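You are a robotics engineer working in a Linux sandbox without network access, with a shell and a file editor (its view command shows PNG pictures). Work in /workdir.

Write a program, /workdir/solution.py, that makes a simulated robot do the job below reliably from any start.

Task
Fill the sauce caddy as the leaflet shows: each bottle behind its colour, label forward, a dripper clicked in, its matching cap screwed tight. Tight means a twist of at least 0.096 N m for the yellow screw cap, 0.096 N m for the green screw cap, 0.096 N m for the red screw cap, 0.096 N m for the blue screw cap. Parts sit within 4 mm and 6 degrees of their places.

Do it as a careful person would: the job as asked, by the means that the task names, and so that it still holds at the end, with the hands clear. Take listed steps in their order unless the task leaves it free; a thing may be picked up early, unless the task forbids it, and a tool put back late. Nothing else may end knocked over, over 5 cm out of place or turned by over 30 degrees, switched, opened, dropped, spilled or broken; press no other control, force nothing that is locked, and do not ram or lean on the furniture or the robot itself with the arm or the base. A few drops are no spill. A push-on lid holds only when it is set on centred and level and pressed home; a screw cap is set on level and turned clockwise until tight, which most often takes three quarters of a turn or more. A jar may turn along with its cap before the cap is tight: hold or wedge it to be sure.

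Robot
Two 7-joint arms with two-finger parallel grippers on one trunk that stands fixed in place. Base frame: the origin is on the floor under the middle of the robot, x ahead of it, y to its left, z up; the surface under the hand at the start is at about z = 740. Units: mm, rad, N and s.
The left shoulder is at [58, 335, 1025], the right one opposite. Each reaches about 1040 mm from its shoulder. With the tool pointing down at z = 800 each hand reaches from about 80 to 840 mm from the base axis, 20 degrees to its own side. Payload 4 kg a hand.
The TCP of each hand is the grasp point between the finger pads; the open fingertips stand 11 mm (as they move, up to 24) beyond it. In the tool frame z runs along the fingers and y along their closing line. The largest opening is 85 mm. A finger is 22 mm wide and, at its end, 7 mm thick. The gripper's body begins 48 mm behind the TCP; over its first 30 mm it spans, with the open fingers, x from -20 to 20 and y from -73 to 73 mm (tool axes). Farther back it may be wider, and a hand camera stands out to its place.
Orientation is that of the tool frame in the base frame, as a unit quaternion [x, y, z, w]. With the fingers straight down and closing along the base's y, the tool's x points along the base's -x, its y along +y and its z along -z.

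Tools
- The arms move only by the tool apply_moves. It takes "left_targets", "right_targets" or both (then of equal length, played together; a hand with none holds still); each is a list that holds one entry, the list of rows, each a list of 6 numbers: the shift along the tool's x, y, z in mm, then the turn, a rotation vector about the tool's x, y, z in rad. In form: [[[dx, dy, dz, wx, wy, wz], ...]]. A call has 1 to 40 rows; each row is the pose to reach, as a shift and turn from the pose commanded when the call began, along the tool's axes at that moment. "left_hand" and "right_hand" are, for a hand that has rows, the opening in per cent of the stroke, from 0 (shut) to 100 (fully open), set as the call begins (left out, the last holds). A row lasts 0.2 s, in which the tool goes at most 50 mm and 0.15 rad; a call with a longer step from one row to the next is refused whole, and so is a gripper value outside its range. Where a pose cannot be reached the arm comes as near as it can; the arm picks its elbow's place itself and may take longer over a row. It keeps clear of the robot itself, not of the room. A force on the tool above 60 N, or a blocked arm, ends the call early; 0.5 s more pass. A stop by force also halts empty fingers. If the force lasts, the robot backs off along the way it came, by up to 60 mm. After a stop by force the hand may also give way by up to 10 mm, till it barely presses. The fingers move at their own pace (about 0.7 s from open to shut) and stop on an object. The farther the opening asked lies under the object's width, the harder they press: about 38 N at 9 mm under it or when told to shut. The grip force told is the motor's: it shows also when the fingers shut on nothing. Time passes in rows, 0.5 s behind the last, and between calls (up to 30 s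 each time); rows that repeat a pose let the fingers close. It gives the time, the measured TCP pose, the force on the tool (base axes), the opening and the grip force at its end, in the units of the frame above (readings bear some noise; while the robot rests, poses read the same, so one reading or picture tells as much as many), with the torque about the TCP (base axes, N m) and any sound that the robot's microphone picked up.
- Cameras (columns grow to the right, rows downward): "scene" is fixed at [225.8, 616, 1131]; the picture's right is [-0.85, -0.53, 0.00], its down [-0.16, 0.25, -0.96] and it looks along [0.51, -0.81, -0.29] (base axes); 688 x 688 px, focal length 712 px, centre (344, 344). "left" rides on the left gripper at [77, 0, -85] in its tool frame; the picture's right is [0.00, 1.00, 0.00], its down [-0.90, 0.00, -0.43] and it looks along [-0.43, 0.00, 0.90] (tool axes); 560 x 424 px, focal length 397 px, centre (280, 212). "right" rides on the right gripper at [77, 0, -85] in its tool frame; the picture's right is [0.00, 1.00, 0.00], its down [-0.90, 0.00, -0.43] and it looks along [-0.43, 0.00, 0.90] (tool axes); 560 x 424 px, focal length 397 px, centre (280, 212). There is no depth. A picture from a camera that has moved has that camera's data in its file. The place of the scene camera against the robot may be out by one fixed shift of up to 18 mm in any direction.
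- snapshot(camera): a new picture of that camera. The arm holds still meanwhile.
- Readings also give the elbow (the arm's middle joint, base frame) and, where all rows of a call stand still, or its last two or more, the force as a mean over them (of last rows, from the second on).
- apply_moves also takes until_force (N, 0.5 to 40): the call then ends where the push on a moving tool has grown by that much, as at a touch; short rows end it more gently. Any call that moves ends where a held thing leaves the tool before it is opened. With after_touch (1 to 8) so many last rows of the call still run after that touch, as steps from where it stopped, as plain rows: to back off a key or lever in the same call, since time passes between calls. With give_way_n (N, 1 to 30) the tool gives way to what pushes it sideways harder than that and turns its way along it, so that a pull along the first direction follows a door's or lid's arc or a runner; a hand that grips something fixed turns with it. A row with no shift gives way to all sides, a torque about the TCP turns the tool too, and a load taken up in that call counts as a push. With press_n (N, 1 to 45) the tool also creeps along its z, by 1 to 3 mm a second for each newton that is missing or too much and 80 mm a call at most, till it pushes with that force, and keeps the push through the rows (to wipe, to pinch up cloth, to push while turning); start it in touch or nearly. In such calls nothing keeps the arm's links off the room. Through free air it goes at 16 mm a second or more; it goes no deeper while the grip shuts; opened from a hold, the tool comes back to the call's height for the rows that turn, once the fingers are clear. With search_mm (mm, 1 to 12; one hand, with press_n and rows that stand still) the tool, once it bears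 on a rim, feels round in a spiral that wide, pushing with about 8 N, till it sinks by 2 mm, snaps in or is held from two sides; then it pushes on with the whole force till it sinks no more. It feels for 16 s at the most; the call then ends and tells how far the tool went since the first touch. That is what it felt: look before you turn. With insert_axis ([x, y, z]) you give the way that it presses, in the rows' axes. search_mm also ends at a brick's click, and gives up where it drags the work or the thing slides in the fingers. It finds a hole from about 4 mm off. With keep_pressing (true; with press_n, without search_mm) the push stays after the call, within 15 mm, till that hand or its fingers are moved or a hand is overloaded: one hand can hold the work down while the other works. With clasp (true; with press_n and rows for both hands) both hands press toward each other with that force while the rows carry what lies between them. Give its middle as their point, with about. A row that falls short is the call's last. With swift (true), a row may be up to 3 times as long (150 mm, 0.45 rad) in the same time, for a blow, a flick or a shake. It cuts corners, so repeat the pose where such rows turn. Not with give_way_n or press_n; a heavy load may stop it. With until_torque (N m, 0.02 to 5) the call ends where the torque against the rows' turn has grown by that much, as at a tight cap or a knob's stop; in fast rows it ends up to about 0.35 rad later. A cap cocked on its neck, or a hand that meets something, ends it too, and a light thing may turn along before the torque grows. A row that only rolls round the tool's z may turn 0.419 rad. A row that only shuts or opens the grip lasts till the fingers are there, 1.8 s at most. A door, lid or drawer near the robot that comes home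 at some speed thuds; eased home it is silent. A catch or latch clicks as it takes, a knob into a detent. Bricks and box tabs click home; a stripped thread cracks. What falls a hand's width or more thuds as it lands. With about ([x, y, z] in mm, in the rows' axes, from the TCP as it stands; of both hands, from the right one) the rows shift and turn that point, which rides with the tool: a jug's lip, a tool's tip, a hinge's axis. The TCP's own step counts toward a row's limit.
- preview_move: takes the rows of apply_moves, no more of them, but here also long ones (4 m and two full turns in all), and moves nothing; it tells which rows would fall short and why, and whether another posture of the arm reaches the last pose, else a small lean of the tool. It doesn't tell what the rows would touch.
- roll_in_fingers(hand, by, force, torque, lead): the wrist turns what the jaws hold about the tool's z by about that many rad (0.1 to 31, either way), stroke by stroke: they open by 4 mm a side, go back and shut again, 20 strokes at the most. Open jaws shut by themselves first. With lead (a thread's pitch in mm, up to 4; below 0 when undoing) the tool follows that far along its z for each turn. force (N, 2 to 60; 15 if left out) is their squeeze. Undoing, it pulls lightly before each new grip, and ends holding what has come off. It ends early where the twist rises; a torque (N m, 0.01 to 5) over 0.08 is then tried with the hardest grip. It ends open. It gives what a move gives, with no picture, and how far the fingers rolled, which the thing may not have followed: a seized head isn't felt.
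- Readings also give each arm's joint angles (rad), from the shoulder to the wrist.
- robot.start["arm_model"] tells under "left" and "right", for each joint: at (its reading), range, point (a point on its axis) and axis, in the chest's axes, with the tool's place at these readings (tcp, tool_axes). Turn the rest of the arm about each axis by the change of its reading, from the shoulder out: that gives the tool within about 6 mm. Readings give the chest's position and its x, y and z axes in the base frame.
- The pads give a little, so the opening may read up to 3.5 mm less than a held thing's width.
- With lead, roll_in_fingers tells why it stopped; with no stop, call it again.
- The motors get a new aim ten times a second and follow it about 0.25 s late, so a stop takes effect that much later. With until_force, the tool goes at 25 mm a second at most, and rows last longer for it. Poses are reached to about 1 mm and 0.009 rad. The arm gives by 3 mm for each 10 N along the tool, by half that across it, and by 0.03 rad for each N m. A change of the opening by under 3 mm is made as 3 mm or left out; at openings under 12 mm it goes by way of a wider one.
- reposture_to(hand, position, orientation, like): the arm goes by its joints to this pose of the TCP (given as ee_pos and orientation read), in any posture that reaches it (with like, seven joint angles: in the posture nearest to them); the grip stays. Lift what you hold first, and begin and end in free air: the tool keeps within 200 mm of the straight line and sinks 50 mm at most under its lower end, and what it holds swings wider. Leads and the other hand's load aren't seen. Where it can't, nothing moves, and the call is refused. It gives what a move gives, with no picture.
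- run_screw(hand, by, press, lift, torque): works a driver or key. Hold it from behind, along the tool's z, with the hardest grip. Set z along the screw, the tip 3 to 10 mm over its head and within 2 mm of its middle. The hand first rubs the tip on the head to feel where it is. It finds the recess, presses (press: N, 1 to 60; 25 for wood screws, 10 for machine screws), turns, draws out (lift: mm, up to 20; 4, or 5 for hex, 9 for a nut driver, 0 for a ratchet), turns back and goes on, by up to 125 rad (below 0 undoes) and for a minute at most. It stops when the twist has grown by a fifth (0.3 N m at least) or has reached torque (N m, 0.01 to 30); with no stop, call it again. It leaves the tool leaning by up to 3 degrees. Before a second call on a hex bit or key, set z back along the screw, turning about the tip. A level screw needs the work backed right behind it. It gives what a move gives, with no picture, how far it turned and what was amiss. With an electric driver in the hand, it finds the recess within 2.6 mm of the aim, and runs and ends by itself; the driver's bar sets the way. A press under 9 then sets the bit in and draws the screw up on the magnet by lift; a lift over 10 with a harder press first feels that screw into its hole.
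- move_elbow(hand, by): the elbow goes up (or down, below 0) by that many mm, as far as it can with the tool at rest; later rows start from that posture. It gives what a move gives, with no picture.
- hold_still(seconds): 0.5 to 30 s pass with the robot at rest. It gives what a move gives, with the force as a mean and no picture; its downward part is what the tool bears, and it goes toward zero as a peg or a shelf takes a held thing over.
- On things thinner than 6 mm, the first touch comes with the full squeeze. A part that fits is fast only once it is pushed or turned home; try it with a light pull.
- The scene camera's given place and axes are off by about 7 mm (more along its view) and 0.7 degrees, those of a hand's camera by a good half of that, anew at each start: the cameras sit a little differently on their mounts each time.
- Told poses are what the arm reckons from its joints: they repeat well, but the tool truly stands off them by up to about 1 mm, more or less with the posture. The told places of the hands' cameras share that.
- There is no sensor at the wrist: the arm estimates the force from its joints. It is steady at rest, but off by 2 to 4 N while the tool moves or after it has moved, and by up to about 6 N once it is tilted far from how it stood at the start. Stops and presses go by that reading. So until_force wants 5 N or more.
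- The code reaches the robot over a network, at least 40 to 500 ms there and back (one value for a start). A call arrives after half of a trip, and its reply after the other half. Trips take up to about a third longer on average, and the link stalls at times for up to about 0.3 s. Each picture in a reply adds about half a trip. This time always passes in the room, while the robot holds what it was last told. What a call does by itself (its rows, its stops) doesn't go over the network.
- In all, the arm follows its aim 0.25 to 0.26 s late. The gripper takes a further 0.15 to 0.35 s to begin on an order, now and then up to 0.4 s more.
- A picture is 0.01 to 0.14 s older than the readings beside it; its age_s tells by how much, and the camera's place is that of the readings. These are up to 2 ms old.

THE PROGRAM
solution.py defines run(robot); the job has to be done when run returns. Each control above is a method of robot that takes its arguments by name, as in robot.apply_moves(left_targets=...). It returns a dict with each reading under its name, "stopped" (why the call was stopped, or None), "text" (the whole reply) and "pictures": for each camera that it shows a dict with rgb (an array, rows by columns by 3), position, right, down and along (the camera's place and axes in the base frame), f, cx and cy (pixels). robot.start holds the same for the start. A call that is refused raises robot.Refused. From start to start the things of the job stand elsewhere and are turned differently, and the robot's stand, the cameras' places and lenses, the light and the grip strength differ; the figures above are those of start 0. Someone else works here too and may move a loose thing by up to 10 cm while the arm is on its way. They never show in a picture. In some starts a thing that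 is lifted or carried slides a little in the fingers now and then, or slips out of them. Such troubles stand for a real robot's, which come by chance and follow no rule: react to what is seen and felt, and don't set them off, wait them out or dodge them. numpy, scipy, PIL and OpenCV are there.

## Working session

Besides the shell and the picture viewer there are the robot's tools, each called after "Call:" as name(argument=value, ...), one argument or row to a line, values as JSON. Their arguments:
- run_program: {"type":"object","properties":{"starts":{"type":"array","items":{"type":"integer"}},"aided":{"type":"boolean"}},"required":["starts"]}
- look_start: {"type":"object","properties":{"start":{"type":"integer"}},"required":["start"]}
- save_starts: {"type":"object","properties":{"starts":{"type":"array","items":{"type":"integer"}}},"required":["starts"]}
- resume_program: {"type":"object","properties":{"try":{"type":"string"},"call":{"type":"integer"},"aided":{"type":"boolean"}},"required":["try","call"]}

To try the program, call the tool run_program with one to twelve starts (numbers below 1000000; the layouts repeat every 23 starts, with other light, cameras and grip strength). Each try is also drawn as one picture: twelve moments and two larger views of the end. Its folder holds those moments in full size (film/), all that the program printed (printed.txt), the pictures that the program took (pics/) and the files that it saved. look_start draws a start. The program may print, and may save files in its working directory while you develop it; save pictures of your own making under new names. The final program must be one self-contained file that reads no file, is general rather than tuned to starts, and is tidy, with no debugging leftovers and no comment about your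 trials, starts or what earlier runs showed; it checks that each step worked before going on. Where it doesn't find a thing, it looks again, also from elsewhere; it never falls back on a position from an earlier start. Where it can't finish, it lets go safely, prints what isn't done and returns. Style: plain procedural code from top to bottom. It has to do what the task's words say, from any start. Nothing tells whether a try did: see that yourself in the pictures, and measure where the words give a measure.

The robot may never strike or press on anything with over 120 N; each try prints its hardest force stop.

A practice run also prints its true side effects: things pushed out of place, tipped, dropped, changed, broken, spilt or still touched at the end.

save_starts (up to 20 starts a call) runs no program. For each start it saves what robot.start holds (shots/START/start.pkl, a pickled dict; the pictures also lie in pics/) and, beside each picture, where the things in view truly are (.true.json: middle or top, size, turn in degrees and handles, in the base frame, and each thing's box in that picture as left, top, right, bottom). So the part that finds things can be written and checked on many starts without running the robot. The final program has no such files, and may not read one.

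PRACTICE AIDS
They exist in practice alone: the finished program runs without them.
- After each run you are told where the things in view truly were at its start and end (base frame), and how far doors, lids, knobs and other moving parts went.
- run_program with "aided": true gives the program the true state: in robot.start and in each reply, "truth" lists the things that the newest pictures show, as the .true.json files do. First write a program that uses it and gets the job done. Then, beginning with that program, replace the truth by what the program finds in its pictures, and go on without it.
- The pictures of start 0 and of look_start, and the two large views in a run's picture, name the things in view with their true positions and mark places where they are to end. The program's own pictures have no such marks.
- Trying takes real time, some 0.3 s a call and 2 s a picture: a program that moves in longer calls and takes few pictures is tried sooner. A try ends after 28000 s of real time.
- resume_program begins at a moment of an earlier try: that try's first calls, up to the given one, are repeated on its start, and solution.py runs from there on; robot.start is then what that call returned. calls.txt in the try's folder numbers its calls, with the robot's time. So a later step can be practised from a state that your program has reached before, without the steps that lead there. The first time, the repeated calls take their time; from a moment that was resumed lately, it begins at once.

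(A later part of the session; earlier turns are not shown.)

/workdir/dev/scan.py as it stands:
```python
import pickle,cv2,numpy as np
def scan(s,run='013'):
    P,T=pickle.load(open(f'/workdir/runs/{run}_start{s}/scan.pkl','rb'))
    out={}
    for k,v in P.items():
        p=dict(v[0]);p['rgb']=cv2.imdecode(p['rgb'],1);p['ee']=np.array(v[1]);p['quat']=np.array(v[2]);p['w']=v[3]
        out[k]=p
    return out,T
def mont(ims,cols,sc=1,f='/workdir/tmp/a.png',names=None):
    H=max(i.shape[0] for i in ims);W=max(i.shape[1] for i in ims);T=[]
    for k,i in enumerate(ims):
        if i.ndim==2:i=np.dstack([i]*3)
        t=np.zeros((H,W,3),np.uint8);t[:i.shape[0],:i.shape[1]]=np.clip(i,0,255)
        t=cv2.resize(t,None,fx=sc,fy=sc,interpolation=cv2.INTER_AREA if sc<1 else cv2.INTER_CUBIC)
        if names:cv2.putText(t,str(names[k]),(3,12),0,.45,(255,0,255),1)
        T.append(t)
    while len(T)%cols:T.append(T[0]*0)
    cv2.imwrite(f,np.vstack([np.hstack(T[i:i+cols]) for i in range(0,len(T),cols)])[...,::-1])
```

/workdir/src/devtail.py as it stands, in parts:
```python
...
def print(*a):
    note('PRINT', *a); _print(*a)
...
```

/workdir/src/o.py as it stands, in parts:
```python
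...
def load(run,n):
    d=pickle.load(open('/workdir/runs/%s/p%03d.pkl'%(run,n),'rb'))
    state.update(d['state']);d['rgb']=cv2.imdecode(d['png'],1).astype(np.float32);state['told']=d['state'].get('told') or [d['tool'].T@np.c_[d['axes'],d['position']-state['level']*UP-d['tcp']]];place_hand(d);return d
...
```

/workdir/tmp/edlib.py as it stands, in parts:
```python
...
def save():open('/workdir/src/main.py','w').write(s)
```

Call:
run_program(
  starts=[100,101,102,103,104,105,106,107,108,109,110,111],
  aided=false,
)

```text
start 100: the program ran to its end; ended at 1197 s after 861 calls; force stops 0; side effects: none; picture: runs/022_start100/film.png
truly, at the start (base frame, mm): sauce caddy middle [766.0, 32.0, 758.0], turned -92.0 degrees; yellow-label bottle middle [723.0, -296.0, 798.0], turned -112.0 degrees; green-label bottle middle [663.0, -141.0, 798.0], turned -80.0 degrees; red-label bottle middle [714.0, -213.0, 798.0], turned -117.0 degrees; blue-label bottle middle [584.0, -295.0, 798.0], turned -62.0 degrees; white dripper middle [640.0, 75.0, 760.0], turned 1.0 degrees; yellow screw cap middle [651.0, 147.0, 757.0], turned 14.0 degrees; white dripper middle [641.0, 27.0, 760.0], turned 1.0 degrees; green screw cap middle [569.0, -85.0, 757.0], turned -38.0 degrees; white dripper middle [642.0, -21.0, 760.0], turned 1.0 degrees; red screw cap middle [549.0, 50.0, 757.0], turned 6.0 degrees; white dripper middle [643.0, -69.0, 760.0], turned 1.0 degrees; blue screw cap middle [571.0, -32.0, 757.0], turned -13.0 degrees; dripper stand middle [641.0, 3.0, 748.0], turned -89.0 degrees
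truly, at the end (base frame, mm): sauce caddy middle [766.0, 32.0, 758.0], turned -92.0 degrees; yellow-label bottle middle [778.0, 133.0, 808.0], turned -95.0 degrees; green-label bottle middle [776.0, 65.0, 808.0], turned -95.0 degrees; red-label bottle middle [773.0, -3.0, 808.0], turned -95.0 degrees; blue-label bottle middle [770.0, -70.0, 808.0], turned -95.0 degrees; white dripper middle [778.0, 133.0, 870.0], turned -1.0 degrees; yellow screw cap middle [778.0, 133.0, 869.0], turned 38.0 degrees; white dripper middle [776.0, 65.0, 870.0], turned -5.0 degrees; green screw cap middle [776.0, 65.0, 869.0], turned -40.0 degrees; white dripper middle [773.0, -3.0, 870.0], turned -5.0 degrees; red screw cap middle [773.0, -3.0, 869.0], turned 30.0 degrees; white dripper middle [770.0, -70.0, 870.0], turned 0.0 degrees; blue screw cap middle [770.0, -70.0, 869.0], turned 16.0 degrees; dripper stand middle [641.0, 3.0, 748.0], turned -89.0 degrees; sauce caddy leaflet middle [989.0, -129.0, 873.0], turned -99.0 degrees
Done: four bottles are in their pockets, with drippers clicked in and caps tight.

start 101: the program ran to its end; ended at 1225 s after 834 calls; force stops 0; side effects: none; picture: runs/022_start101/film.png
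truly, at the start (base frame, mm): sauce caddy middle [777.0, 16.0, 758.0], turned -102.0 degrees; yellow-label bottle middle [725.0, -291.0, 798.0], turned -92.0 degrees; green-label bottle middle [596.0, -157.0, 798.0], turned -127.0 degrees; red-label bottle middle [707.0, -221.0, 798.0], turned -112.0 degrees; blue-label bottle middle [642.0, -313.0, 798.0], turned -92.0 degrees; white dripper middle [648.0, 103.0, 760.0], turned 3.0 degrees; yellow screw cap middle [583.0, 53.0, 757.0], turned 12.0 degrees; white dripper middle [650.0, 56.0, 760.0], turned 3.0 degrees; green screw cap middle [571.0, -76.0, 757.0], turned 27.0 degrees; white dripper middle [652.0, 8.0, 760.0], turned 3.0 degrees; red screw cap middle [584.0, 137.0, 757.0], turned 9.0 degrees; white dripper middle [655.0, -40.0, 760.0], turned 3.0 degrees; blue screw cap middle [588.0, -12.0, 757.0], turned -19.0 degrees; dripper stand middle [651.0, 32.0, 748.0], turned -87.0 degrees
truly, at the end (base frame, mm): sauce caddy middle [777.0, 16.0, 758.0], turned -102.0 degrees; yellow-label bottle middle [807.0, 114.0, 808.0], turned -105.0 degrees; green-label bottle middle [792.0, 48.0, 808.0], turned -104.0 degrees; red-label bottle middle [778.0, -19.0, 808.0], turned -105.0 degrees; blue-label bottle middle [764.0, -85.0, 808.0], turned -105.0 degrees; white dripper middle [807.0, 114.0, 870.0], turned -8.0 degrees; yellow screw cap middle [807.0, 114.0, 869.0], turned 40.0 degrees; white dripper middle [792.0, 48.0, 870.0], turned -13.0 degrees; green screw cap middle [792.0, 48.0, 869.0], turned 47.0 degrees; white dripper middle [764.0, -85.0, 870.0], turned -13.0 degrees; red screw cap middle [778.0, -19.0, 869.0], turned 18.0 degrees; white dripper middle [778.0, -19.0, 870.0], turned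 -12.0 degrees; blue screw cap middle [764.0, -85.0, 869.0], turned 1.0 degrees; dripper stand middle [651.0, 31.0, 748.0], turned -87.0 degrees; sauce caddy leaflet middle [990.0, -67.0, 873.0], turned -93.0 degrees
Done: four bottles are in their pockets, with drippers clicked in and caps tight.

start 102: the program ran to its end; ended at 1199 s after 867 calls; force stops 0; side effects: none; picture: runs/022_start102/film.png
truly, at the start (base frame, mm): sauce caddy middle [792.0, 35.0, 758.0], turned -76.0 degrees; yellow-label bottle middle [767.0, -282.0, 798.0], turned -54.0 degrees; green-label bottle middle [616.0, -152.0, 798.0], turned -59.0 degrees; red-label bottle middle [706.0, -194.0, 798.0], turned -60.0 degrees; blue-label bottle middle [595.0, -251.0, 798.0], turned -66.0 degrees; white dripper middle [664.0, 73.0, 760.0], turned 1.0 degrees; yellow screw cap middle [555.0, 47.0, 757.0], turned 29.0 degrees; white dripper middle [665.0, 25.0, 760.0], turned 1.0 degrees; green screw cap middle [574.0, -61.0, 757.0], turned -13.0 degrees; white dripper middle [666.0, -23.0, 760.0], turned 1.0 degrees; red screw cap middle [549.0, 129.0, 757.0], turned -10.0 degrees; white dripper middle [667.0, -71.0, 760.0], turned 1.0 degrees; blue screw cap middle [591.0, -10.0, 757.0], turned -6.0 degrees; dripper stand middle [666.0, 1.0, 748.0], turned -89.0 degrees
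truly, at the end (base frame, mm): sauce caddy middle [792.0, 35.0, 758.0], turned -76.0 degrees; yellow-label bottle middle [776.0, 136.0, 808.0], turned -79.0 degrees; green-label bottle middle [792.0, 70.0, 808.0], turned -79.0 degrees; red-label bottle middle [808.0, 4.0, 808.0], turned -79.0 degrees; blue-label bottle middle [824.0, -62.0, 808.0], turned -79.0 degrees; white dripper middle [776.0, 136.0, 870.0], turned 6.0 degrees; yellow screw cap middle [776.0, 136.0, 869.0], turned 69.0 degrees; white dripper middle [792.0, 70.0, 870.0], turned 11.0 degrees; green screw cap middle [792.0, 70.0, 869.0], turned 22.0 degrees; white dripper middle [808.0, 4.0, 870.0], turned 11.0 degrees; red screw cap middle [808.0, 4.0, 869.0], turned 24.0 degrees; white dripper middle [824.0, -62.0, 870.0], turned 14.0 degrees; blue screw cap middle [824.0, -62.0, 869.0], turned 38.0 degrees; sauce caddy leaflet middle [1001.0, -90.0, 873.0], turned -91.0 degrees; dripper stand middle [666.0, 1.0, 748.0], turned -89.0 degrees
Trying again: the bottle slipped out of the fingers
Done: four bottles are in their pockets, with drippers clicked in and caps tight.

start 103: the program ran to its end; ended at 1478 s after 847 calls; force stops 0; side effects: none; picture: runs/022_start103/film.png
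truly, at the start (base frame, mm): sauce caddy middle [751.0, 51.0, 758.0], turned -89.0 degrees; yellow-label bottle middle [740.0, -323.0, 798.0], turned -48.0 degrees; green-label bottle middle [606.0, -137.0, 798.0], turned -120.0 degrees; red-label bottle middle [713.0, -153.0, 798.0], turned -98.0 degrees; blue-label bottle middle [622.0, -209.0, 798.0], turned -103.0 degrees; white dripper middle [634.0, 76.0, 760.0], turned -2.0 degrees; yellow screw cap middle [632.0, 145.0, 757.0], turned 16.0 degrees; white dripper middle [633.0, 28.0, 760.0], turned -2.0 degrees; green screw cap middle [552.0, 46.0, 757.0], turned 29.0 degrees; white dripper middle [632.0, -20.0, 760.0], turned -2.0 degrees; red screw cap middle [564.0, 131.0, 757.0], turned 0.0 degrees; white dripper middle [630.0, -68.0, 760.0], turned -2.0 degrees; blue screw cap middle [567.0, -71.0, 757.0], turned -14.0 degrees; dripper stand middle [632.0, 4.0, 748.0], turned -92.0 degrees
truly, at the end (base frame, mm): sauce caddy middle [751.0, 51.0, 758.0], turned -89.0 degrees; yellow-label bottle middle [758.0, 153.0, 808.0], turned -92.0 degrees; green-label bottle middle [758.0, 85.0, 808.0], turned -92.0 degrees; red-label bottle middle [759.0, 17.0, 808.0], turned -92.0 degrees; blue-label bottle middle [760.0, -51.0, 808.0], turned -92.0 degrees; white dripper middle [758.0, 153.0, 870.0], turned -5.0 degrees; yellow screw cap middle [758.0, 153.0, 869.0], turned 38.0 degrees; white dripper middle [758.0, 85.0, 870.0], turned -9.0 degrees; green screw cap middle [758.0, 85.0, 869.0], turned 56.0 degrees; white dripper middle [759.0, 17.0, 870.0], turned -4.0 degrees; red screw cap middle [759.0, 17.0, 869.0], turned 20.0 degrees; white dripper middle [760.0, -51.0, 870.0], turned 1.0 degrees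; blue screw cap middle [760.0, -51.0, 869.0], turned 18.0 degrees; sauce caddy leaflet middle [938.0, -84.0, 873.0], turned -91.0 degrees; dripper stand middle [632.0, 4.0, 748.0], turned -92.0 degrees
Done: four bottles are in their pockets, with drippers clicked in and caps tight.

start 104: the program ran to its end; ended at 1380 s after 860 calls; force stops 0; side effects: none; picture: runs/022_start104/film.png
truly, at the start (base frame, mm): sauce caddy middle [757.0, 38.0, 758.0], turned -89.0 degrees; yellow-label bottle middle [717.0, -261.0, 798.0], turned -69.0 degrees; green-label bottle middle [554.0, -141.0, 798.0], turned -101.0 degrees; red-label bottle middle [693.0, -187.0, 798.0], turned -94.0 degrees; blue-label bottle middle [762.0, -150.0, 798.0], turned -90.0 degrees; white dripper middle [655.0, 102.0, 760.0], turned -2.0 degrees; yellow screw cap middle [563.0, 64.0, 757.0], turned -1.0 degrees; white dripper middle [653.0, 54.0, 760.0], turned -2.0 degrees; green screw cap middle [630.0, -117.0, 757.0], turned -17.0 degrees; white dripper middle [651.0, 6.0, 760.0], turned -2.0 degrees; red screw cap middle [579.0, 136.0, 757.0], turned 31.0 degrees; white dripper middle [649.0, -42.0, 760.0], turned -2.0 degrees; blue screw cap middle [581.0, 6.0, 757.0], turned 26.0 degrees; dripper stand middle [652.0, 30.0, 748.0], turned -92.0 degrees
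truly, at the end (base frame, mm): sauce caddy middle [757.0, 38.0, 758.0], turned -89.0 degrees; yellow-label bottle middle [764.0, 140.0, 808.0], turned -92.0 degrees; green-label bottle middle [764.0, 72.0, 808.0], turned -92.0 degrees; red-label bottle middle [765.0, 4.0, 808.0], turned -92.0 degrees; blue-label bottle middle [766.0, -64.0, 808.0], turned -92.0 degrees; white dripper middle [764.0, 140.0, 870.0], turned -5.0 degrees; yellow screw cap middle [764.0, 140.0, 869.0], turned 31.0 degrees; white dripper middle [764.0, 72.0, 870.0], turned -10.0 degrees; green screw cap middle [764.0, 72.0, 869.0], turned 13.0 degrees; white dripper middle [765.0, 4.0, 870.0], turned -2.0 degrees; red screw cap middle [765.0, 4.0, 869.0], turned 52.0 degrees; white dripper middle [766.0, -64.0, 870.0], turned -4.0 degrees; blue screw cap middle [766.0, -64.0, 869.0], turned 51.0 degrees; sauce caddy leaflet middle [981.0, -57.0, 873.0], turned -86.0 degrees; dripper stand middle [652.0, 30.0, 748.0], turned -92.0 degrees
Trying again: the cap is not between the fingers
Done: four bottles are in their pockets, with drippers clicked in and caps tight.

start 105: the program ran to its end; ended at 1396 s after 841 calls; force stops 0; side effects: none; picture: runs/022_start105/film.png
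truly, at the start (base frame, mm): sauce caddy middle [775.0, 9.0, 758.0], turned -80.0 degrees; yellow-label bottle middle [773.0, -293.0, 798.0], turned -90.0 degrees; green-label bottle middle [642.0, -143.0, 798.0], turned -78.0 degrees; red-label bottle middle [741.0, -187.0, 798.0], turned -99.0 degrees; blue-label bottle middle [673.0, -317.0, 798.0], turned -82.0 degrees; white dripper middle [644.0, 128.0, 760.0], turned -5.0 degrees; yellow screw cap middle [560.0, 63.0, 757.0], turned -5.0 degrees; white dripper middle [640.0, 80.0, 760.0], turned -5.0 degrees; green screw cap middle [638.0, -78.0, 757.0], turned -6.0 degrees; white dripper middle [636.0, 32.0, 760.0], turned -5.0 degrees; red screw cap middle [547.0, 117.0, 757.0], turned 6.0 degrees; white dripper middle [632.0, -16.0, 760.0], turned -5.0 degrees; blue screw cap middle [582.0, -102.0, 757.0], turned 26.0 degrees; dripper stand middle [638.0, 56.0, 748.0], turned -95.0 degrees
truly, at the end (base frame, mm): sauce caddy middle [775.0, 9.0, 758.0], turned -80.0 degrees; yellow-label bottle middle [765.0, 111.0, 808.0], turned -82.0 degrees; green-label bottle middle [777.0, 44.0, 808.0], turned -82.0 degrees; red-label bottle middle [790.0, -23.0, 808.0], turned -82.0 degrees; blue-label bottle middle [802.0, -90.0, 808.0], turned -82.0 degrees; white dripper middle [765.0, 111.0, 870.0], turned -2.0 degrees; yellow screw cap middle [765.0, 111.0, 869.0], turned -3.0 degrees; white dripper middle [802.0, -90.0, 870.0], turned -3.0 degrees; green screw cap middle [777.0, 44.0, 869.0], turned 42.0 degrees; white dripper middle [777.0, 44.0, 870.0], turned -2.0 degrees; red screw cap middle [790.0, -23.0, 869.0], turned 37.0 degrees; white dripper middle [790.0, -23.0, 870.0], turned 2.0 degrees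; blue screw cap middle [802.0, -90.0, 869.0], turned 73.0 degrees; sauce caddy leaflet middle [1018.0, -22.0, 873.0], turned -91.0 degrees; dripper stand middle [638.0, 56.0, 748.0], turned -95.0 degrees
Done: four bottles are in their pockets, with drippers clicked in and caps tight.

start 106: the program ran to its end; ended at 1279 s after 847 calls; force stops 0; side effects: none; picture: runs/022_start106/film.png
truly, at the start (base frame, mm): sauce caddy middle [768.0, 1.0, 758.0], turned -87.0 degrees; yellow-label bottle middle [783.0, -260.0, 798.0], turned -86.0 degrees; green-label bottle middle [602.0, -178.0, 798.0], turned -83.0 degrees; red-label bottle middle [678.0, -196.0, 798.0], turned -71.0 degrees; blue-label bottle middle [640.0, -274.0, 798.0], turned -105.0 degrees; white dripper middle [662.0, 74.0, 760.0], turned -1.0 degrees; yellow screw cap middle [572.0, 59.0, 757.0], turned -1.0 degrees; white dripper middle [662.0, 26.0, 760.0], turned -1.0 degrees; green screw cap middle [561.0, -60.0, 757.0], turned 10.0 degrees; white dripper middle [661.0, -22.0, 760.0], turned -1.0 degrees; red screw cap middle [585.0, 148.0, 757.0], turned -17.0 degrees; white dripper middle [661.0, -70.0, 760.0], turned -1.0 degrees; blue screw cap middle [600.0, 4.0, 757.0], turned -3.0 degrees; dripper stand middle [661.0, 2.0, 748.0], turned -91.0 degrees
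truly, at the end (base frame, mm): sauce caddy middle [768.0, 1.0, 758.0], turned -87.0 degrees; yellow-label bottle middle [771.0, 104.0, 808.0], turned -90.0 degrees; green-label bottle middle [775.0, 35.0, 808.0], turned -89.0 degrees; red-label bottle middle [778.0, -32.0, 808.0], turned -90.0 degrees; blue-label bottle middle [781.0, -100.0, 808.0], turned -90.0 degrees; white dripper middle [771.0, 104.0, 870.0], turned -1.0 degrees; yellow screw cap middle [771.0, 104.0, 869.0], turned 27.0 degrees; white dripper middle [775.0, 35.0, 870.0], turned -1.0 degrees; green screw cap middle [775.0, 35.0, 869.0], turned 44.0 degrees; white dripper middle [778.0, -32.0, 870.0], turned 0.0 degrees; red screw cap middle [778.0, -32.0, 869.0], turned 85.0 degrees; white dripper middle [781.0, -100.0, 870.0], turned 3.0 degrees; blue screw cap middle [781.0, -100.0, 869.0], turned 31.0 degrees; sauce caddy leaflet middle [966.0, -63.0, 873.0], turned -93.0 degrees; dripper stand middle [661.0, 2.0, 748.0], turned -91.0 degrees
Trying again: the cap is not between the fingers
Done: four bottles are in their pockets, with drippers clicked in and caps tight.

start 107: the program ran to its end; ended at 1401 s after 982 calls; force stops 0; side effects: none; picture: runs/022_start107/film.png
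truly, at the start (base frame, mm): sauce caddy middle [780.0, 33.0, 758.0], turned -96.0 degrees; yellow-label bottle middle [747.0, -251.0, 798.0], turned -95.0 degrees; green-label bottle middle [648.0, -142.0, 798.0], turned -128.0 degrees; red-label bottle middle [654.0, -209.0, 798.0], turned -89.0 degrees; blue-label bottle middle [666.0, -278.0, 798.0], turned -105.0 degrees; white dripper middle [657.0, 118.0, 760.0], turned -7.0 degrees; yellow screw cap middle [567.0, 53.0, 757.0], turned 15.0 degrees; white dripper middle [651.0, 71.0, 760.0], turned -7.0 degrees; green screw cap middle [572.0, -130.0, 757.0], turned 24.0 degrees; white dripper middle [646.0, 23.0, 760.0], turned -7.0 degrees; red screw cap middle [579.0, 146.0, 757.0], turned 16.0 degrees; white dripper middle [640.0, -24.0, 760.0], turned -7.0 degrees; blue screw cap middle [536.0, -14.0, 757.0], turned 1.0 degrees; dripper stand middle [649.0, 47.0, 748.0], turned -97.0 degrees
truly, at the end (base frame, mm): sauce caddy middle [780.0, 33.0, 758.0], turned -96.0 degrees; yellow-label bottle middle [798.0, 133.0, 808.0], turned -98.0 degrees; green-label bottle middle [792.0, 66.0, 808.0], turned -97.0 degrees; red-label bottle middle [785.0, -2.0, 808.0], turned -98.0 degrees; blue-label bottle middle [778.0, -70.0, 808.0], turned -98.0 degrees; white dripper middle [798.0, 133.0, 870.0], turned -1.0 degrees; yellow screw cap middle [798.0, 133.0, 869.0], turned 37.0 degrees; white dripper middle [792.0, 66.0, 870.0], turned -17.0 degrees; green screw cap middle [792.0, 66.0, 869.0], turned 55.0 degrees; white dripper middle [785.0, -2.0, 870.0], turned -10.0 degrees; red screw cap middle [785.0, -2.0, 869.0], turned 31.0 degrees; white dripper middle [778.0, -70.0, 870.0], turned -15.0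 degrees; blue screw cap middle [778.0, -70.0, 869.0], turned 16.0 degrees; sauce caddy leaflet middle [983.0, -141.0, 873.0], turned -86.0 degrees; dripper stand middle [649.0, 47.0, 748.0], turned -97.0 degrees
The blue bottle did not go into its pocket; taking it anew.
Trying again: the blue cap has slid in the fingers and may not be level
Done: four bottles are in their pockets, with drippers clicked in and caps tight.

start 108: the program ran to its end; ended at 1225 s after 838 calls; force stops 0; side effects: none; picture: runs/022_start108/film.png
truly, at the start (base frame, mm): sauce caddy middle [789.0, 20.0, 758.0], turned -99.0 degrees; yellow-label bottle middle [761.0, -283.0, 798.0], turned -105.0 degrees; green-label bottle middle [650.0, -138.0, 798.0], turned -131.0 degrees; red-label bottle middle [718.0, -203.0, 798.0], turned -89.0 degrees; blue-label bottle middle [606.0, -255.0, 798.0], turned -93.0 degrees; white dripper middle [654.0, 140.0, 760.0], turned 7.0 degrees; yellow screw cap middle [575.0, 66.0, 757.0], turned 10.0 degrees; white dripper middle [660.0, 92.0, 760.0], turned 7.0 degrees; green screw cap middle [569.0, -66.0, 757.0], turned 17.0 degrees; white dripper middle [666.0, 45.0, 760.0], turned 7.0 degrees; red screw cap middle [581.0, 121.0, 757.0], turned 6.0 degrees; white dripper middle [672.0, -3.0, 760.0], turned 7.0 degrees; blue screw cap middle [570.0, -7.0, 757.0], turned -16.0 degrees; dripper stand middle [663.0, 69.0, 748.0], turned -83.0 degrees
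truly, at the end (base frame, mm): sauce caddy middle [789.0, 20.0, 758.0], turned -99.0 degrees; yellow-label bottle middle [812.0, 119.0, 808.0], turned -101.0 degrees; green-label bottle middle [802.0, 52.0, 808.0], turned -101.0 degrees; red-label bottle middle [792.0, -15.0, 808.0], turned -101.0 degrees; blue-label bottle middle [781.0, -82.0, 808.0], turned -101.0 degrees; white dripper middle [781.0, -82.0, 870.0], turned -9.0 degrees; yellow screw cap middle [812.0, 119.0, 869.0], turned 3.0 degrees; white dripper middle [812.0, 119.0, 870.0], turned -1.0 degrees; green screw cap middle [802.0, 52.0, 869.0], turned 30.0 degrees; white dripper middle [802.0, 52.0, 870.0], turned -1.0 degrees; red screw cap middle [792.0, -15.0, 869.0], turned 19.0 degrees; white dripper middle [792.0, -15.0, 870.0], turned -6.0 degrees; blue screw cap middle [781.0, -82.0, 869.0], turned 2.0 degrees; sauce caddy leaflet middle [1001.0, -103.0, 873.0], turned -86.0 degrees; dripper stand middle [663.0, 69.0, 748.0], turned -83.0 degrees
Done: four bottles are in their pockets, with drippers clicked in and caps tight.

start 109: the program ran to its end; ended at 1646 s after 1014 calls; force stops 0; side effects: none; picture: runs/022_start109/film.png
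truly, at the start (base frame, mm): sauce caddy middle [802.0, 16.0, 758.0], turned -95.0 degrees; yellow-label bottle middle [735.0, -262.0, 798.0], turned -88.0 degrees; green-label bottle middle [561.0, -143.0, 798.0], turned -71.0 degrees; red-label bottle middle [757.0, -180.0, 798.0], turned -92.0 degrees; blue-label bottle middle [677.0, -177.0, 798.0], turned -132.0 degrees; white dripper middle [692.0, 40.0, 760.0], turned -5.0 degrees; yellow screw cap middle [564.0, 40.0, 757.0], turned -15.0 degrees; white dripper middle [688.0, -8.0, 760.0], turned -5.0 degrees; green screw cap middle [586.0, -73.0, 757.0], turned -8.0 degrees; white dripper middle [683.0, -56.0, 760.0], turned -5.0 degrees; red screw cap middle [658.0, 174.0, 757.0], turned -9.0 degrees; white dripper middle [679.0, -103.0, 760.0], turned -5.0 degrees; blue screw cap middle [553.0, -20.0, 757.0], turned 12.0 degrees; dripper stand middle [685.0, -32.0, 748.0], turned -95.0 degrees
truly, at the end (base frame, mm): sauce caddy middle [802.0, 16.0, 758.0], turned -95.0 degrees; yellow-label bottle middle [819.0, 117.0, 808.0], turned -98.0 degrees; green-label bottle middle [813.0, 49.0, 808.0], turned -98.0 degrees; red-label bottle middle [807.0, -19.0, 808.0], turned -98.0 degrees; blue-label bottle middle [800.0, -86.0, 808.0], turned -98.0 degrees; yellow screw cap middle [819.0, 117.0, 869.0], turned -24.0 degrees; white dripper middle [813.0, 49.0, 870.0], turned -10.0 degrees; green screw cap middle [813.0, 49.0, 869.0], turned 9.0 degrees; white dripper middle [807.0, -19.0, 870.0], turned -5.0 degrees; red screw cap middle [807.0, -19.0, 869.0], turned 10.0 degrees; blue screw cap middle [800.0, -86.0, 869.0], turned 36.0 degrees; sauce caddy leaflet middle [995.0, -33.0, 873.0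], turned -92.0 degrees; dripper stand middle [685.0, -32.0, 748.0], turned -95.0 degrees
The green bottle did not go into its pocket; taking it anew.
Trying again: the bottle slipped out of the fingers
Trying again: the blue cap has slid in the fingers and may not be level
Done: four bottles are in their pockets, with drippers clicked in and caps tight.

start 110: the program ran to its end; ended at 1751 s after 1271 calls; force stops 0; side effects: none; picture: runs/022_start110/film.png
truly, at the start (base frame, mm): sauce caddy middle [790.0, 21.0, 758.0], turned -86.0 degrees; yellow-label bottle middle [728.0, -277.0, 798.0], turned -55.0 degrees; green-label bottle middle [634.0, -207.0, 798.0], turned -113.0 degrees; red-label bottle middle [705.0, -210.0, 798.0], turned -88.0 degrees; blue-label bottle middle [606.0, -316.0, 798.0], turned -81.0 degrees; white dripper middle [682.0, 10.0, 760.0], turned -13.0 degrees; yellow screw cap middle [672.0, 103.0, 757.0], turned 35.0 degrees; white dripper middle [671.0, -36.0, 760.0], turned -13.0 degrees; green screw cap middle [590.0, -108.0, 757.0], turned 1.0 degrees; white dripper middle [660.0, -83.0, 760.0], turned -13.0 degrees; red screw cap middle [573.0, 58.0, 757.0], turned 21.0 degrees; white dripper middle [649.0, -130.0, 760.0], turned -13.0 degrees; blue screw cap middle [547.0, -35.0, 757.0], turned -19.0 degrees; dripper stand middle [665.0, -60.0, 748.0], turned -103.0 degrees
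truly, at the end (base frame, mm): sauce caddy middle [790.0, 20.0, 758.0], turned -86.0 degrees; yellow-label bottle middle [632.0, 81.0, 761.0], turned 150.0 degrees; green-label bottle middle [796.0, 54.0, 808.0], turned -89.0 degrees; red-label bottle middle [800.0, -14.0, 808.0], turned -89.0 degrees; blue-label bottle middle [805.0, -82.0, 808.0], turned -88.0 degrees; white dripper middle [796.0, 54.0, 870.0], turned -26.0 degrees; yellow screw cap middle [633.0, 155.0, 757.0], turned 15.0 degrees; white dripper middle [800.0, -14.0, 870.0], turned -13.0 degrees; green screw cap middle [796.0, 54.0, 869.0], turned 41.0 degrees; white dripper middle [805.0, -82.0, 870.0], turned -8.0 degrees; red screw cap middle [800.0, -14.0, 869.0], turned 51.0 degrees; white dripper middle [648.0, -130.0, 760.0], turned -13.0 degrees; blue screw cap middle [805.0, -82.0, 869.0], turned 17.0 degrees; sauce caddy leaflet middle [988.0, -79.0, 873.0], turned -86.0 degrees; dripper stand middle [665.0, -60.0, 748.0], turned -103.0 degrees
The green bottle did not go into its pocket; taking it anew.
The yellow bottle did not go into its pocket; taking it anew.
Trying again: the bottle slipped out of the fingers
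Trying again: no bottle was found
Trying again: no bottle was found
Trying again: no bottle was found
Trying again: no bottle was found
Trying again: no bottle was found
Trying again: no bottle was found
Trying again: no bottle was found
Trying again: no bottle was found
Trying again: no bottle was found
Trying again: no bottle was found
Trying again: no bottle was found
Trying again: no bottle was found
Trying again: no bottle was found
Trying again: no bottle was found
Trying again: no bottle was found
Not done: the yellow bottle got no further than 'loose'.

start 111: the program ran to its end; ended at 1385 s after 900 calls; force stops 0; side effects: none; picture: runs/022_start111/film.png
truly, at the start (base frame, mm): sauce caddy middle [772.0, 34.0, 758.0], turned -87.0 degrees; yellow-label bottle middle [743.0, -305.0, 798.0], turned -110.0 degrees; green-label bottle middle [615.0, -202.0, 798.0], turned -92.0 degrees; red-label bottle middle [758.0, -225.0, 798.0], turned -105.0 degrees; blue-label bottle middle [623.0, -297.0, 798.0], turned -87.0 degrees; white dripper middle [640.0, 124.0, 760.0], turned 4.0 degrees; yellow screw cap middle [583.0, 62.0, 757.0], turned 23.0 degrees; white dripper middle [644.0, 77.0, 760.0], turned 4.0 degrees; green screw cap middle [674.0, -110.0, 757.0], turned 20.0 degrees; white dripper middle [647.0, 29.0, 760.0], turned 4.0 degrees; red screw cap middle [575.0, 127.0, 757.0], turned 1.0 degrees; white dripper middle [651.0, -19.0, 760.0], turned 4.0 degrees; blue screw cap middle [580.0, 0.0, 757.0], turned 13.0 degrees; dripper stand middle [646.0, 53.0, 748.0], turned -86.0 degrees
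truly, at the end (base frame, mm): sauce caddy middle [772.0, 34.0, 758.0], turned -87.0 degrees; yellow-label bottle middle [775.0, 136.0, 808.0], turned -90.0 degrees; green-label bottle middle [779.0, 68.0, 808.0], turned -89.0 degrees; red-label bottle middle [782.0, 0.0, 808.0], turned -90.0 degrees; blue-label bottle middle [786.0, -68.0, 808.0], turned -90.0 degrees; white dripper middle [775.0, 136.0, 870.0], turned 3.0 degrees; yellow screw cap middle [775.0, 136.0, 869.0], turned 77.0 degrees; white dripper middle [779.0, 68.0, 870.0], turned -1.0 degrees; green screw cap middle [779.0, 68.0, 869.0], turned 58.0 degrees; white dripper middle [786.0, -68.0, 870.0], turned 3.0 degrees; red screw cap middle [782.0, 0.0, 869.0], turned 20.0 degrees; white dripper middle [782.0, 0.0, 870.0], turned 3.0 degrees; blue screw cap middle [786.0, -68.0, 869.0], turned 43.0 degrees; sauce caddy leaflet middle [992.0, -140.0, 873.0], turned -96.0 degrees; dripper stand middle [646.0, 53.0, 748.0], turned -86.0 degrees
Trying again: the red cap has slid in the fingers and may not be level
Done: four bottles are in their pockets, with drippers clicked in and caps tight.
```

```bash
cd /workdir; ls runs | tail -15; ls runs/022_start110; ls runs/022_start110/pics | wc -l; cat runs/022_start110/printed.txt | head -30; head -5 runs/022_start110/calls.txt
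```

```text
019_start38
020_start0
021_start0
022_start100
022_start101
022_start102
022_start103
022_start104
022_start105
022_start106
022_start107
022_start108
022_start109
022_start110
022_start111
calls.txt
film
film.png
pics
printed.txt
solution.py
492
The green bottle did not go into its pocket; taking it anew.
The yellow bottle did not go into its pocket; taking it anew.
Trying again: the bottle slipped out of the fingers
Trying again: no bottle was found
Trying again: no bottle was found
Trying again: no bottle was found
Trying again: no bottle was found
Trying again: no bottle was found
Trying again: no bottle was found
Trying again: no bottle was found
Trying again: no bottle was found
Trying again: no bottle was found
Trying again: no bottle was found
Trying again: no bottle was found
Trying again: no bottle was found
Trying again: no bottle was found
Trying again: no bottle was found
Trying again: no bottle was found
Not done: the yellow bottle got no further than 'loose'.
1 4.2 s apply_moves
2 6.2 s apply_moves
3 8.2 s apply_moves
4 9.7 s move_elbow
5 11.0 s apply_moves
```

View /workdir/runs/022_start110/film.png

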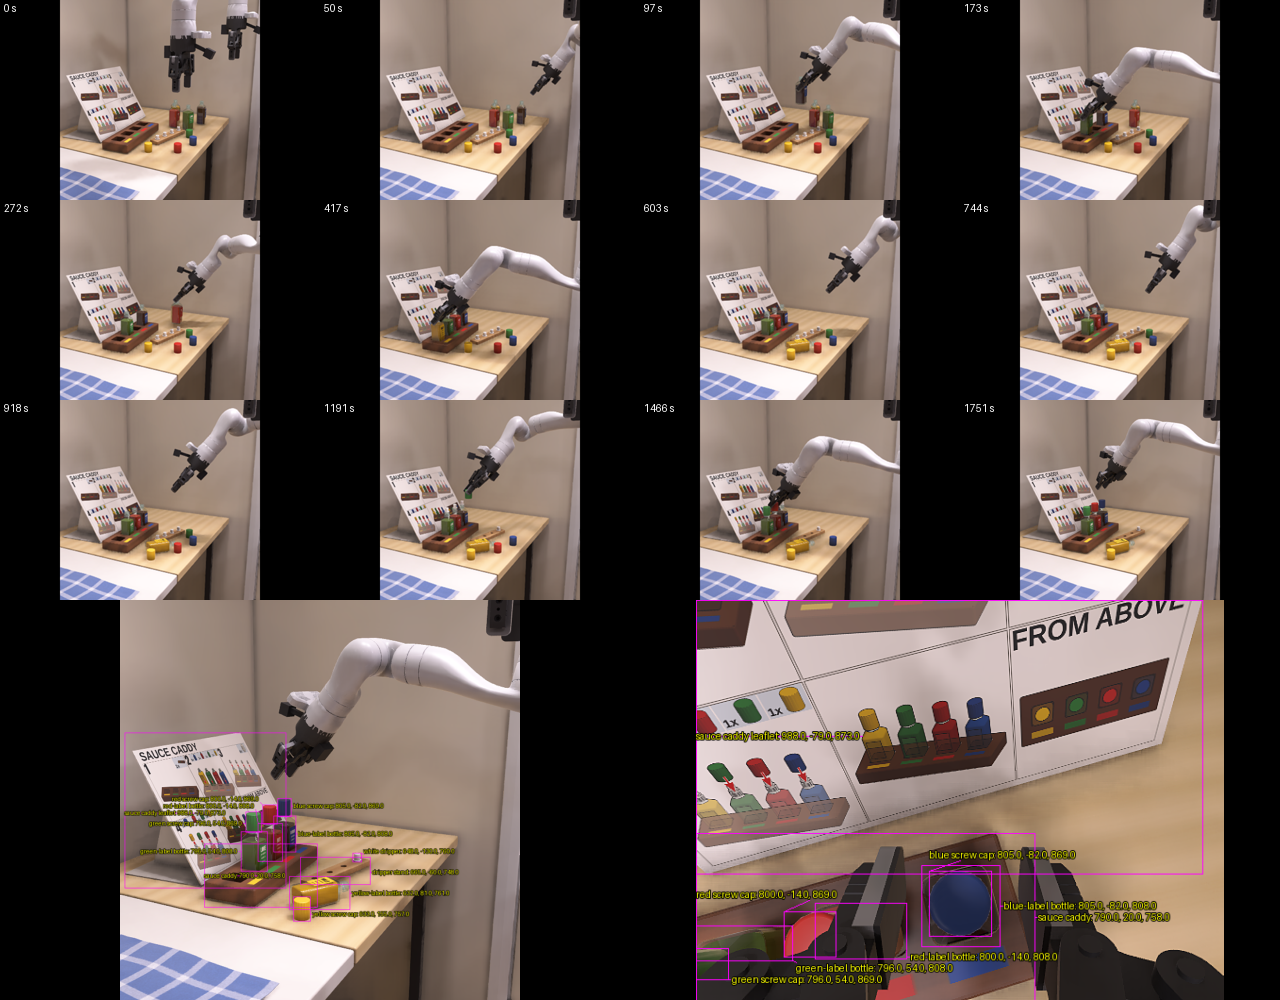

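```bash
cd /workdir; ls runs/022_start110/pics | head -150 | tr '\n' ' '; echo; ls runs/022_start110/film; awk '$2>340 && $2<480' runs/022_start110/calls.txt | tr '\n' ';'; echo; cat src/o.py; cat src/resume.py; cat src/devtail.py
```

```text
000_left.json 000_left.png 000_right.json 000_right.png 000_scene.json 000_scene.png 010_right.json 010_right.png 012_right.json 012_right.png 016_right.json 016_right.png 019_right.json 019_right.png 023_right.json 023_right.png 026_right.json 026_right.png 031_right.json 031_right.png 035_right.json 035_right.png 038_right.json 038_right.png 044_right.json 044_right.png 048_right.json 048_right.png 053_right.json 053_right.png 056_right.json 056_right.png 060_right.json 060_right.png 063_right.json 063_right.png 065_right.json 065_right.png 069_right.json 069_right.png 074_right.json 074_right.png 078_right.json 078_right.png 085_right.json 085_right.png 087_right.json 087_right.png 093_right.json 093_right.png 107_right.json 107_right.png 1087_right.json 1087_right.png 1096_right.json 1096_right.png 1103_right.json 1103_right.png 1108_right.json 1108_right.png 1110_right.json 1110_right.png 1119_right.json 1119_right.png 111_right.json 111_right.png 115_right.json 115_right.png 1213_right.json 1213_right.png 121_right.json 121_right.png 1222_right.json 1222_right.png 1229_right.json 1229_right.png 1234_right.json 1234_right.png 1236_right.json 1236_right.png 1244_right.json 1244_right.png 124_right.json 124_right.png 130_right.json 130_right.png 1338_right.json 1338_right.png 175_right.json 175_right.png 178_right.json 178_right.png 183_right.json 183_right.png 188_right.json 188_right.png 194_right.json 194_right.png 196_right.json 196_right.png 202_right.json 202_right.png 214_right.json 214_right.png 218_right.json 218_right.png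 224_right.json 224_right.png 237_right.json 237_right.png 240_right.json 240_right.png 245_right.json 245_right.png 249_right.json 249_right.png 255_right.json 255_right.png 257_right.json 257_right.png 261_right.json 261_right.png 273_right.json 273_right.png 277_right.json 277_right.png 283_right.json 283_right.png 299_right.json 299_right.png 302_right.json 302_right.png 309_right.json 309_right.png 314_right.json 314_right.png 319_right.json 319_right.png 321_right.json 321_right.png 328_right.json 328_right.png 361_right.json 361_right.png 363_right.json 363_right.png 366_right.json 366_right.png 369_right.json 369_right.png 
00_0s.png
01_50s.png
02_97s.png
03_173s.png
04_272s.png
05_417s.png
06_603s.png
07_744s.png
08_918s.png
09_1191s.png
10_1466s.png
11_1751s.png
246 341.3 s apply_moves;247 343.4 s apply_moves;248 344.6 s apply_moves;249 345.9 s apply_moves;250 347.9 s apply_moves;251 351.9 s apply_moves;252 353.0 s apply_moves;253 354.1 s apply_moves;254 356.8 s apply_moves;255 358.1 s apply_moves;256 359.5 s apply_moves;257 360.5 s apply_moves;258 362.2 s apply_moves;259 363.3 s apply_moves;260 363.4 s snapshot;261 364.8 s apply_moves;262 366.1 s apply_moves;263 366.3 s snapshot;264 367.8 s apply_moves;265 369.4 s apply_moves;266 370.9 s apply_moves;267 372.4 s apply_moves;268 374.0 s apply_moves;269 374.1 s snapshot;270 375.7 s apply_moves;271 377.3 s apply_moves;272 378.8 s apply_moves;273 380.3 s apply_moves;274 380.4 s snapshot;275 381.6 s apply_moves;276 385.7 s apply_moves;277 386.8 s apply_moves;278 388.0 s apply_moves;279 388.1 s snapshot;280 390.3 s apply_moves;281 390.5 s snapshot;282 393.5 s apply_moves;283 394.9 s apply_moves;284 396.4 s apply_moves;285 397.8 s apply_moves;286 399.3 s apply_moves;287 399.5 s snapshot;288 401.0 s apply_moves;289 402.5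 s apply_moves;290 406.6 s apply_moves;291 407.6 s apply_moves;292 408.7 s apply_moves;293 410.4 s apply_moves;294 411.6 s apply_moves;295 412.7 s apply_moves;296 414.3 s apply_moves;297 415.5 s apply_moves;298 416.6 s apply_moves;299 418.4 s apply_moves;300 419.6 s apply_moves;301 420.7 s apply_moves;302 422.5 s apply_moves;303 423.7 s apply_moves;304 424.9 s apply_moves;305 426.6 s apply_moves;306 427.9 s apply_moves;307 429.0 s apply_moves;308 430.6 s apply_moves;309 432.7 s apply_moves;310 433.9 s apply_moves;311 435.7 s apply_moves;312 438.0 s apply_moves;313 439.8 s apply_moves;314 441.4 s apply_moves;315 442.9 s apply_moves;316 444.4 s apply_moves;317 446.0 s apply_moves;318 446.2 s snapshot;319 448.5 s apply_moves;320 448.7 s snapshot;321 451.0 s apply_moves;322 452.4 s apply_moves;323 452.6 s snapshot;324 454.1 s apply_moves;325 455.7 s apply_moves;326 455.9 s snapshot;327 457.4 s apply_moves;328 458.8 s apply_moves;329 459.0 s snapshot;330 460.6 s apply_moves;331 462.8 s apply_moves;332 463.0 s snapshot;333 469.1 s apply_moves;334 470.7 s apply_moves;335 470.8 s snapshot;336 473.1 s apply_moves;337 474.3 s apply_moves;338 474.5 s snapshot;339 476.0 s apply_moves;340 477.3 s apply_moves;341 478.5 s apply_moves;342 478.7 s snapshot;
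import sys,os,pickle,glob
sys.path.insert(0,'/workdir/dev')
from scan import scan,mont
os.chdir('/workdir/tmp')
exec(open('/workdir/src/main.py').read())
exec(open('/workdir/src/devtail.py').read())
os.chdir('/workdir')
VERB=[True]
def note(*a):
    if VERB[0]:_print('  ',' '.join(fmt(b) for b in a))
print=_print
def reset():state.update(level=740.0, mount=np.zeros(6), eye=np.array([77.0, 0, -85]), held=None,topped=False, bottles={}, caps={}, drippers=[],wood=np.zeros(3))
def scanpics(s):
    P,T=scan(s);out={}
    for k,raw in P.items():
        l,_,r=np.linalg.svd(np.array([raw["right"], raw["down"], raw["along"]], float).T)
        pic={"rgb": np.asarray(raw["rgb"], np.float32), "position": np.array(raw["position"], float),"axes": l@r, "f": raw["f"], "centre": np.array([raw["cx"], raw["cy"]]) - 0.5,"tcp": raw['ee']-740*UP, "tool": Rotation.from_quat(raw['quat']).as_matrix(), "opening": raw['w']}
        state['told']=[pic['tool'].T@np.c_[pic['axes'],pic['position']-740*UP-pic['tcp']]];place_hand(pic);out[k]=pic
    return out,T
def load(run,n):
    d=pickle.load(open('/workdir/runs/%s/p%03d.pkl'%(run,n),'rb'))
    state.update(d['state']);d['rgb']=cv2.imdecode(d['png'],1).astype(np.float32);state['told']=d['state'].get('told') or [d['tool'].T@np.c_[d['axes'],d['position']-state['level']*UP-d['tcp']]];place_hand(d);return d
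def show(run,ns,cols=3,sc=1,crop=None):
    ims=[load(run,n)['rgb'] for n in ns]
    if crop:ims=[i[crop[0]:crop[1],crop[2]:crop[3]] for i in ims]
    mont(ims,cols,sc,names=list(ns))
# usage: resume.py RUN PIC tailfile -> solution.py that restores the state saved with picture PIC; prints the call number
import sys,pickle,base64
d=pickle.load(open('/workdir/runs/%s/p%03d.pkl'%(sys.argv[1],int(sys.argv[2])),'rb'))
s=open('/workdir/src/main.py').read()+open('/workdir/src/devtail.py').read()
s+='\nimport base64\ndef restore(robot):\n    state.update(pickle.loads(base64.b64decode(%r)));state.update(reply=robot.start,clicked=False,failures=0);state["aim"]=tool_pose();return Spy(robot)\n'%base64.b64encode(pickle.dumps(d['state']))
s+=open(sys.argv[3]).read()
open('/workdir/solution.py','w').write(s);print('call',d['call'],d['state']['stage'],d['state']['held'])


import pickle, time
np.set_printoptions(precision=2, suppress=True, linewidth=250, legacy='1.25')
PICS = []
LOG = open('notes.txt', 'w')
DEV = {'n': 0, 'truth': []}
def fmt(a):
    if isinstance(a, (float, np.floating)): return '%.3f' % a
    if isinstance(a, (tuple, list)): return '(' + ' '.join(fmt(b) for b in a) + ')'
    if isinstance(a, dict): return ' '.join(k + ':' + fmt(b) for k, b in a.items())
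    return str(a)
def note(*a):
    LOG.write('%d/%d ' % (DEV['n'], len(PICS) - 1) + ' '.join(fmt(b) for b in a) + '\n'); LOG.flush()
def truth(n):
    return [(t['centre'], t['yaw'], t['tilt']) for t in DEV['truth'] if n in t['name']]
def keep(pic):
    PICS.append(pic)
    if len(PICS) > 3: PICS[-4] = None
    d = {k: v for k, v in pic.items() if k not in ('rgb', 'clear')}
    d['png'] = cv2.imencode('.png', pic['rgb'].astype(np.uint8))[1]
    d['state'] = {k: v for k, v in state.items() if k not in ('reply', 'survey')}
    d['truth'] = DEV['truth']; d['call'] = DEV['n']
    pickle.dump(d, open('p%03d.pkl' % (len(PICS) - 1), 'wb'))
class Spy:
    def __init__(s, r): s.r = r; s.start = r.start; s.Refused = r.Refused; s.f = open('moves.txt', 'w')
    def __getattr__(s, name):
        def f(**k):
            DEV['n'] += 1
            r = getattr(s.r, name)(**k)
            if r.get('truth'): DEV['truth'] = r['truth']
            if 'right_ee_pos' in r:
                extra = [l for l in r['text'].split('\n') if not l.startswith(('left', 'right', 'chest', 'clock', 'truth', 'stopped', 'hardest', 'stops so'))]
                s.f.write('%d %s t%s %s F%s T%s w%s %s J%s E%s %s %s\n' % (DEV['n'], name[:5], r['clock'], r['right_ee_pos'], r['right_ft_force'], r['right_ft_torque'], r['right_gripper_width'], r['right_finger_force'], r['right_joint angles'], r['right_elbow'], r['stopped'] or '', extra or '')); s.f.flush()
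                if extra: note('EXTRA', ' | '.join(extra)[:200])
            return r
        return f
_print = print
def print(*a):
    note('PRINT', *a); _print(*a)
_run = run
def run(robot):
    t = time.time()
    _run(Spy(robot))
    _print('calls', DEV['n'], 'pics', len(PICS), 'clock', state['reply']['clock'], 'real', round(time.time() - t))
```

View /workdir/runs/022_start109/film.png

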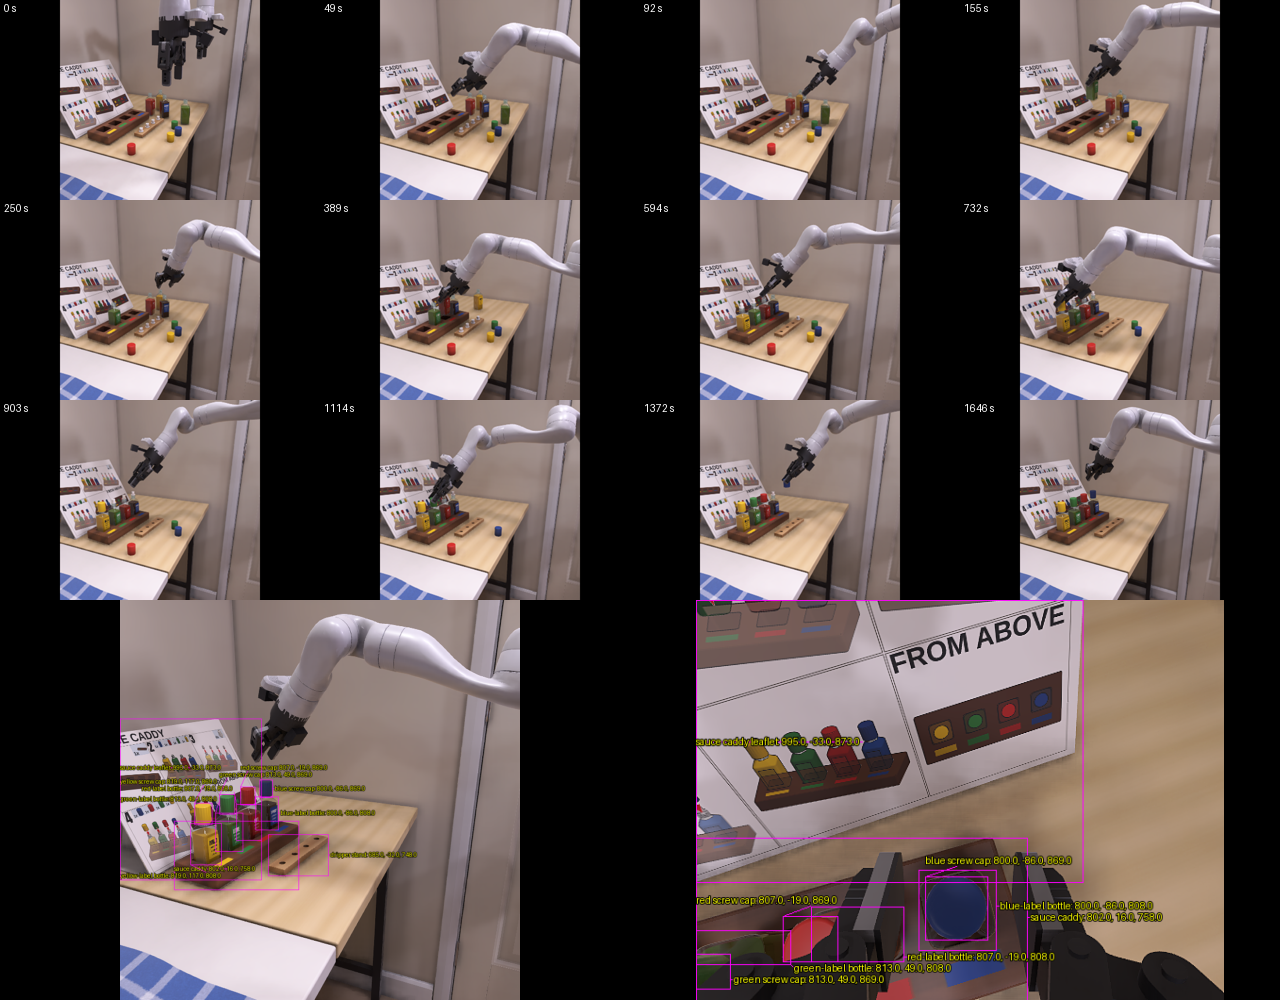

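```bash
cd /workdir; python - <<'E'
from PIL import Image, ImageDraw
import json
ns=[302,309,314,319,321,328,361,363,366,369]
W=Image.new('RGB',(560*3,424*3))
for i,n in enumerate(ns[:9]):
    im=Image.open('runs/022_start110/pics/%03d_right.png'%n).convert('RGB');ImageDraw.Draw(im).text((5,5),str(n),fill='cyan');W.paste(im,(560*(i%3),424*(i//3)))
    j=json.load(open('runs/022_start110/pics/%03d_right.json'%n));print(n,j.get('position'),j.get('clock'),list(j))
W.save('tmp/a.png')
a=Image.open('runs/022_start110/film/05_417s.png');print(a.size)
E
```

```text
302 [629.2, -270.3, 1022.9] None ['position', 'right', 'down', 'along', 'f', 'cx', 'cy', 'age_s']
309 [729.6, 118.1, 1025.7] None ['position', 'right', 'down', 'along', 'f', 'cx', 'cy', 'age_s']
314 [727.3, -271.9, 1026.7] None ['position', 'right', 'down', 'along', 'f', 'cx', 'cy', 'age_s']
319 [721.8, -271.4, 933.4] None ['position', 'right', 'down', 'along', 'f', 'cx', 'cy', 'age_s']
321 [721.7, -271.4, 933.5] None ['position', 'right', 'down', 'along', 'f', 'cx', 'cy', 'age_s']
328 [601.2, 108.5, 1071.5] None ['position', 'right', 'down', 'along', 'f', 'cx', 'cy', 'age_s']
361 [614.0, -266.2, 1131.2] None ['position', 'right', 'down', 'along', 'f', 'cx', 'cy', 'age_s']
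363 [734.3, -275.7, 1127.2] None ['position', 'right', 'down', 'along', 'f', 'cx', 'cy', 'age_s']
366 [734.4, -95.4, 1125.3] None ['position', 'right', 'down', 'along', 'f', 'cx', 'cy', 'age_s']
(640, 400)
```

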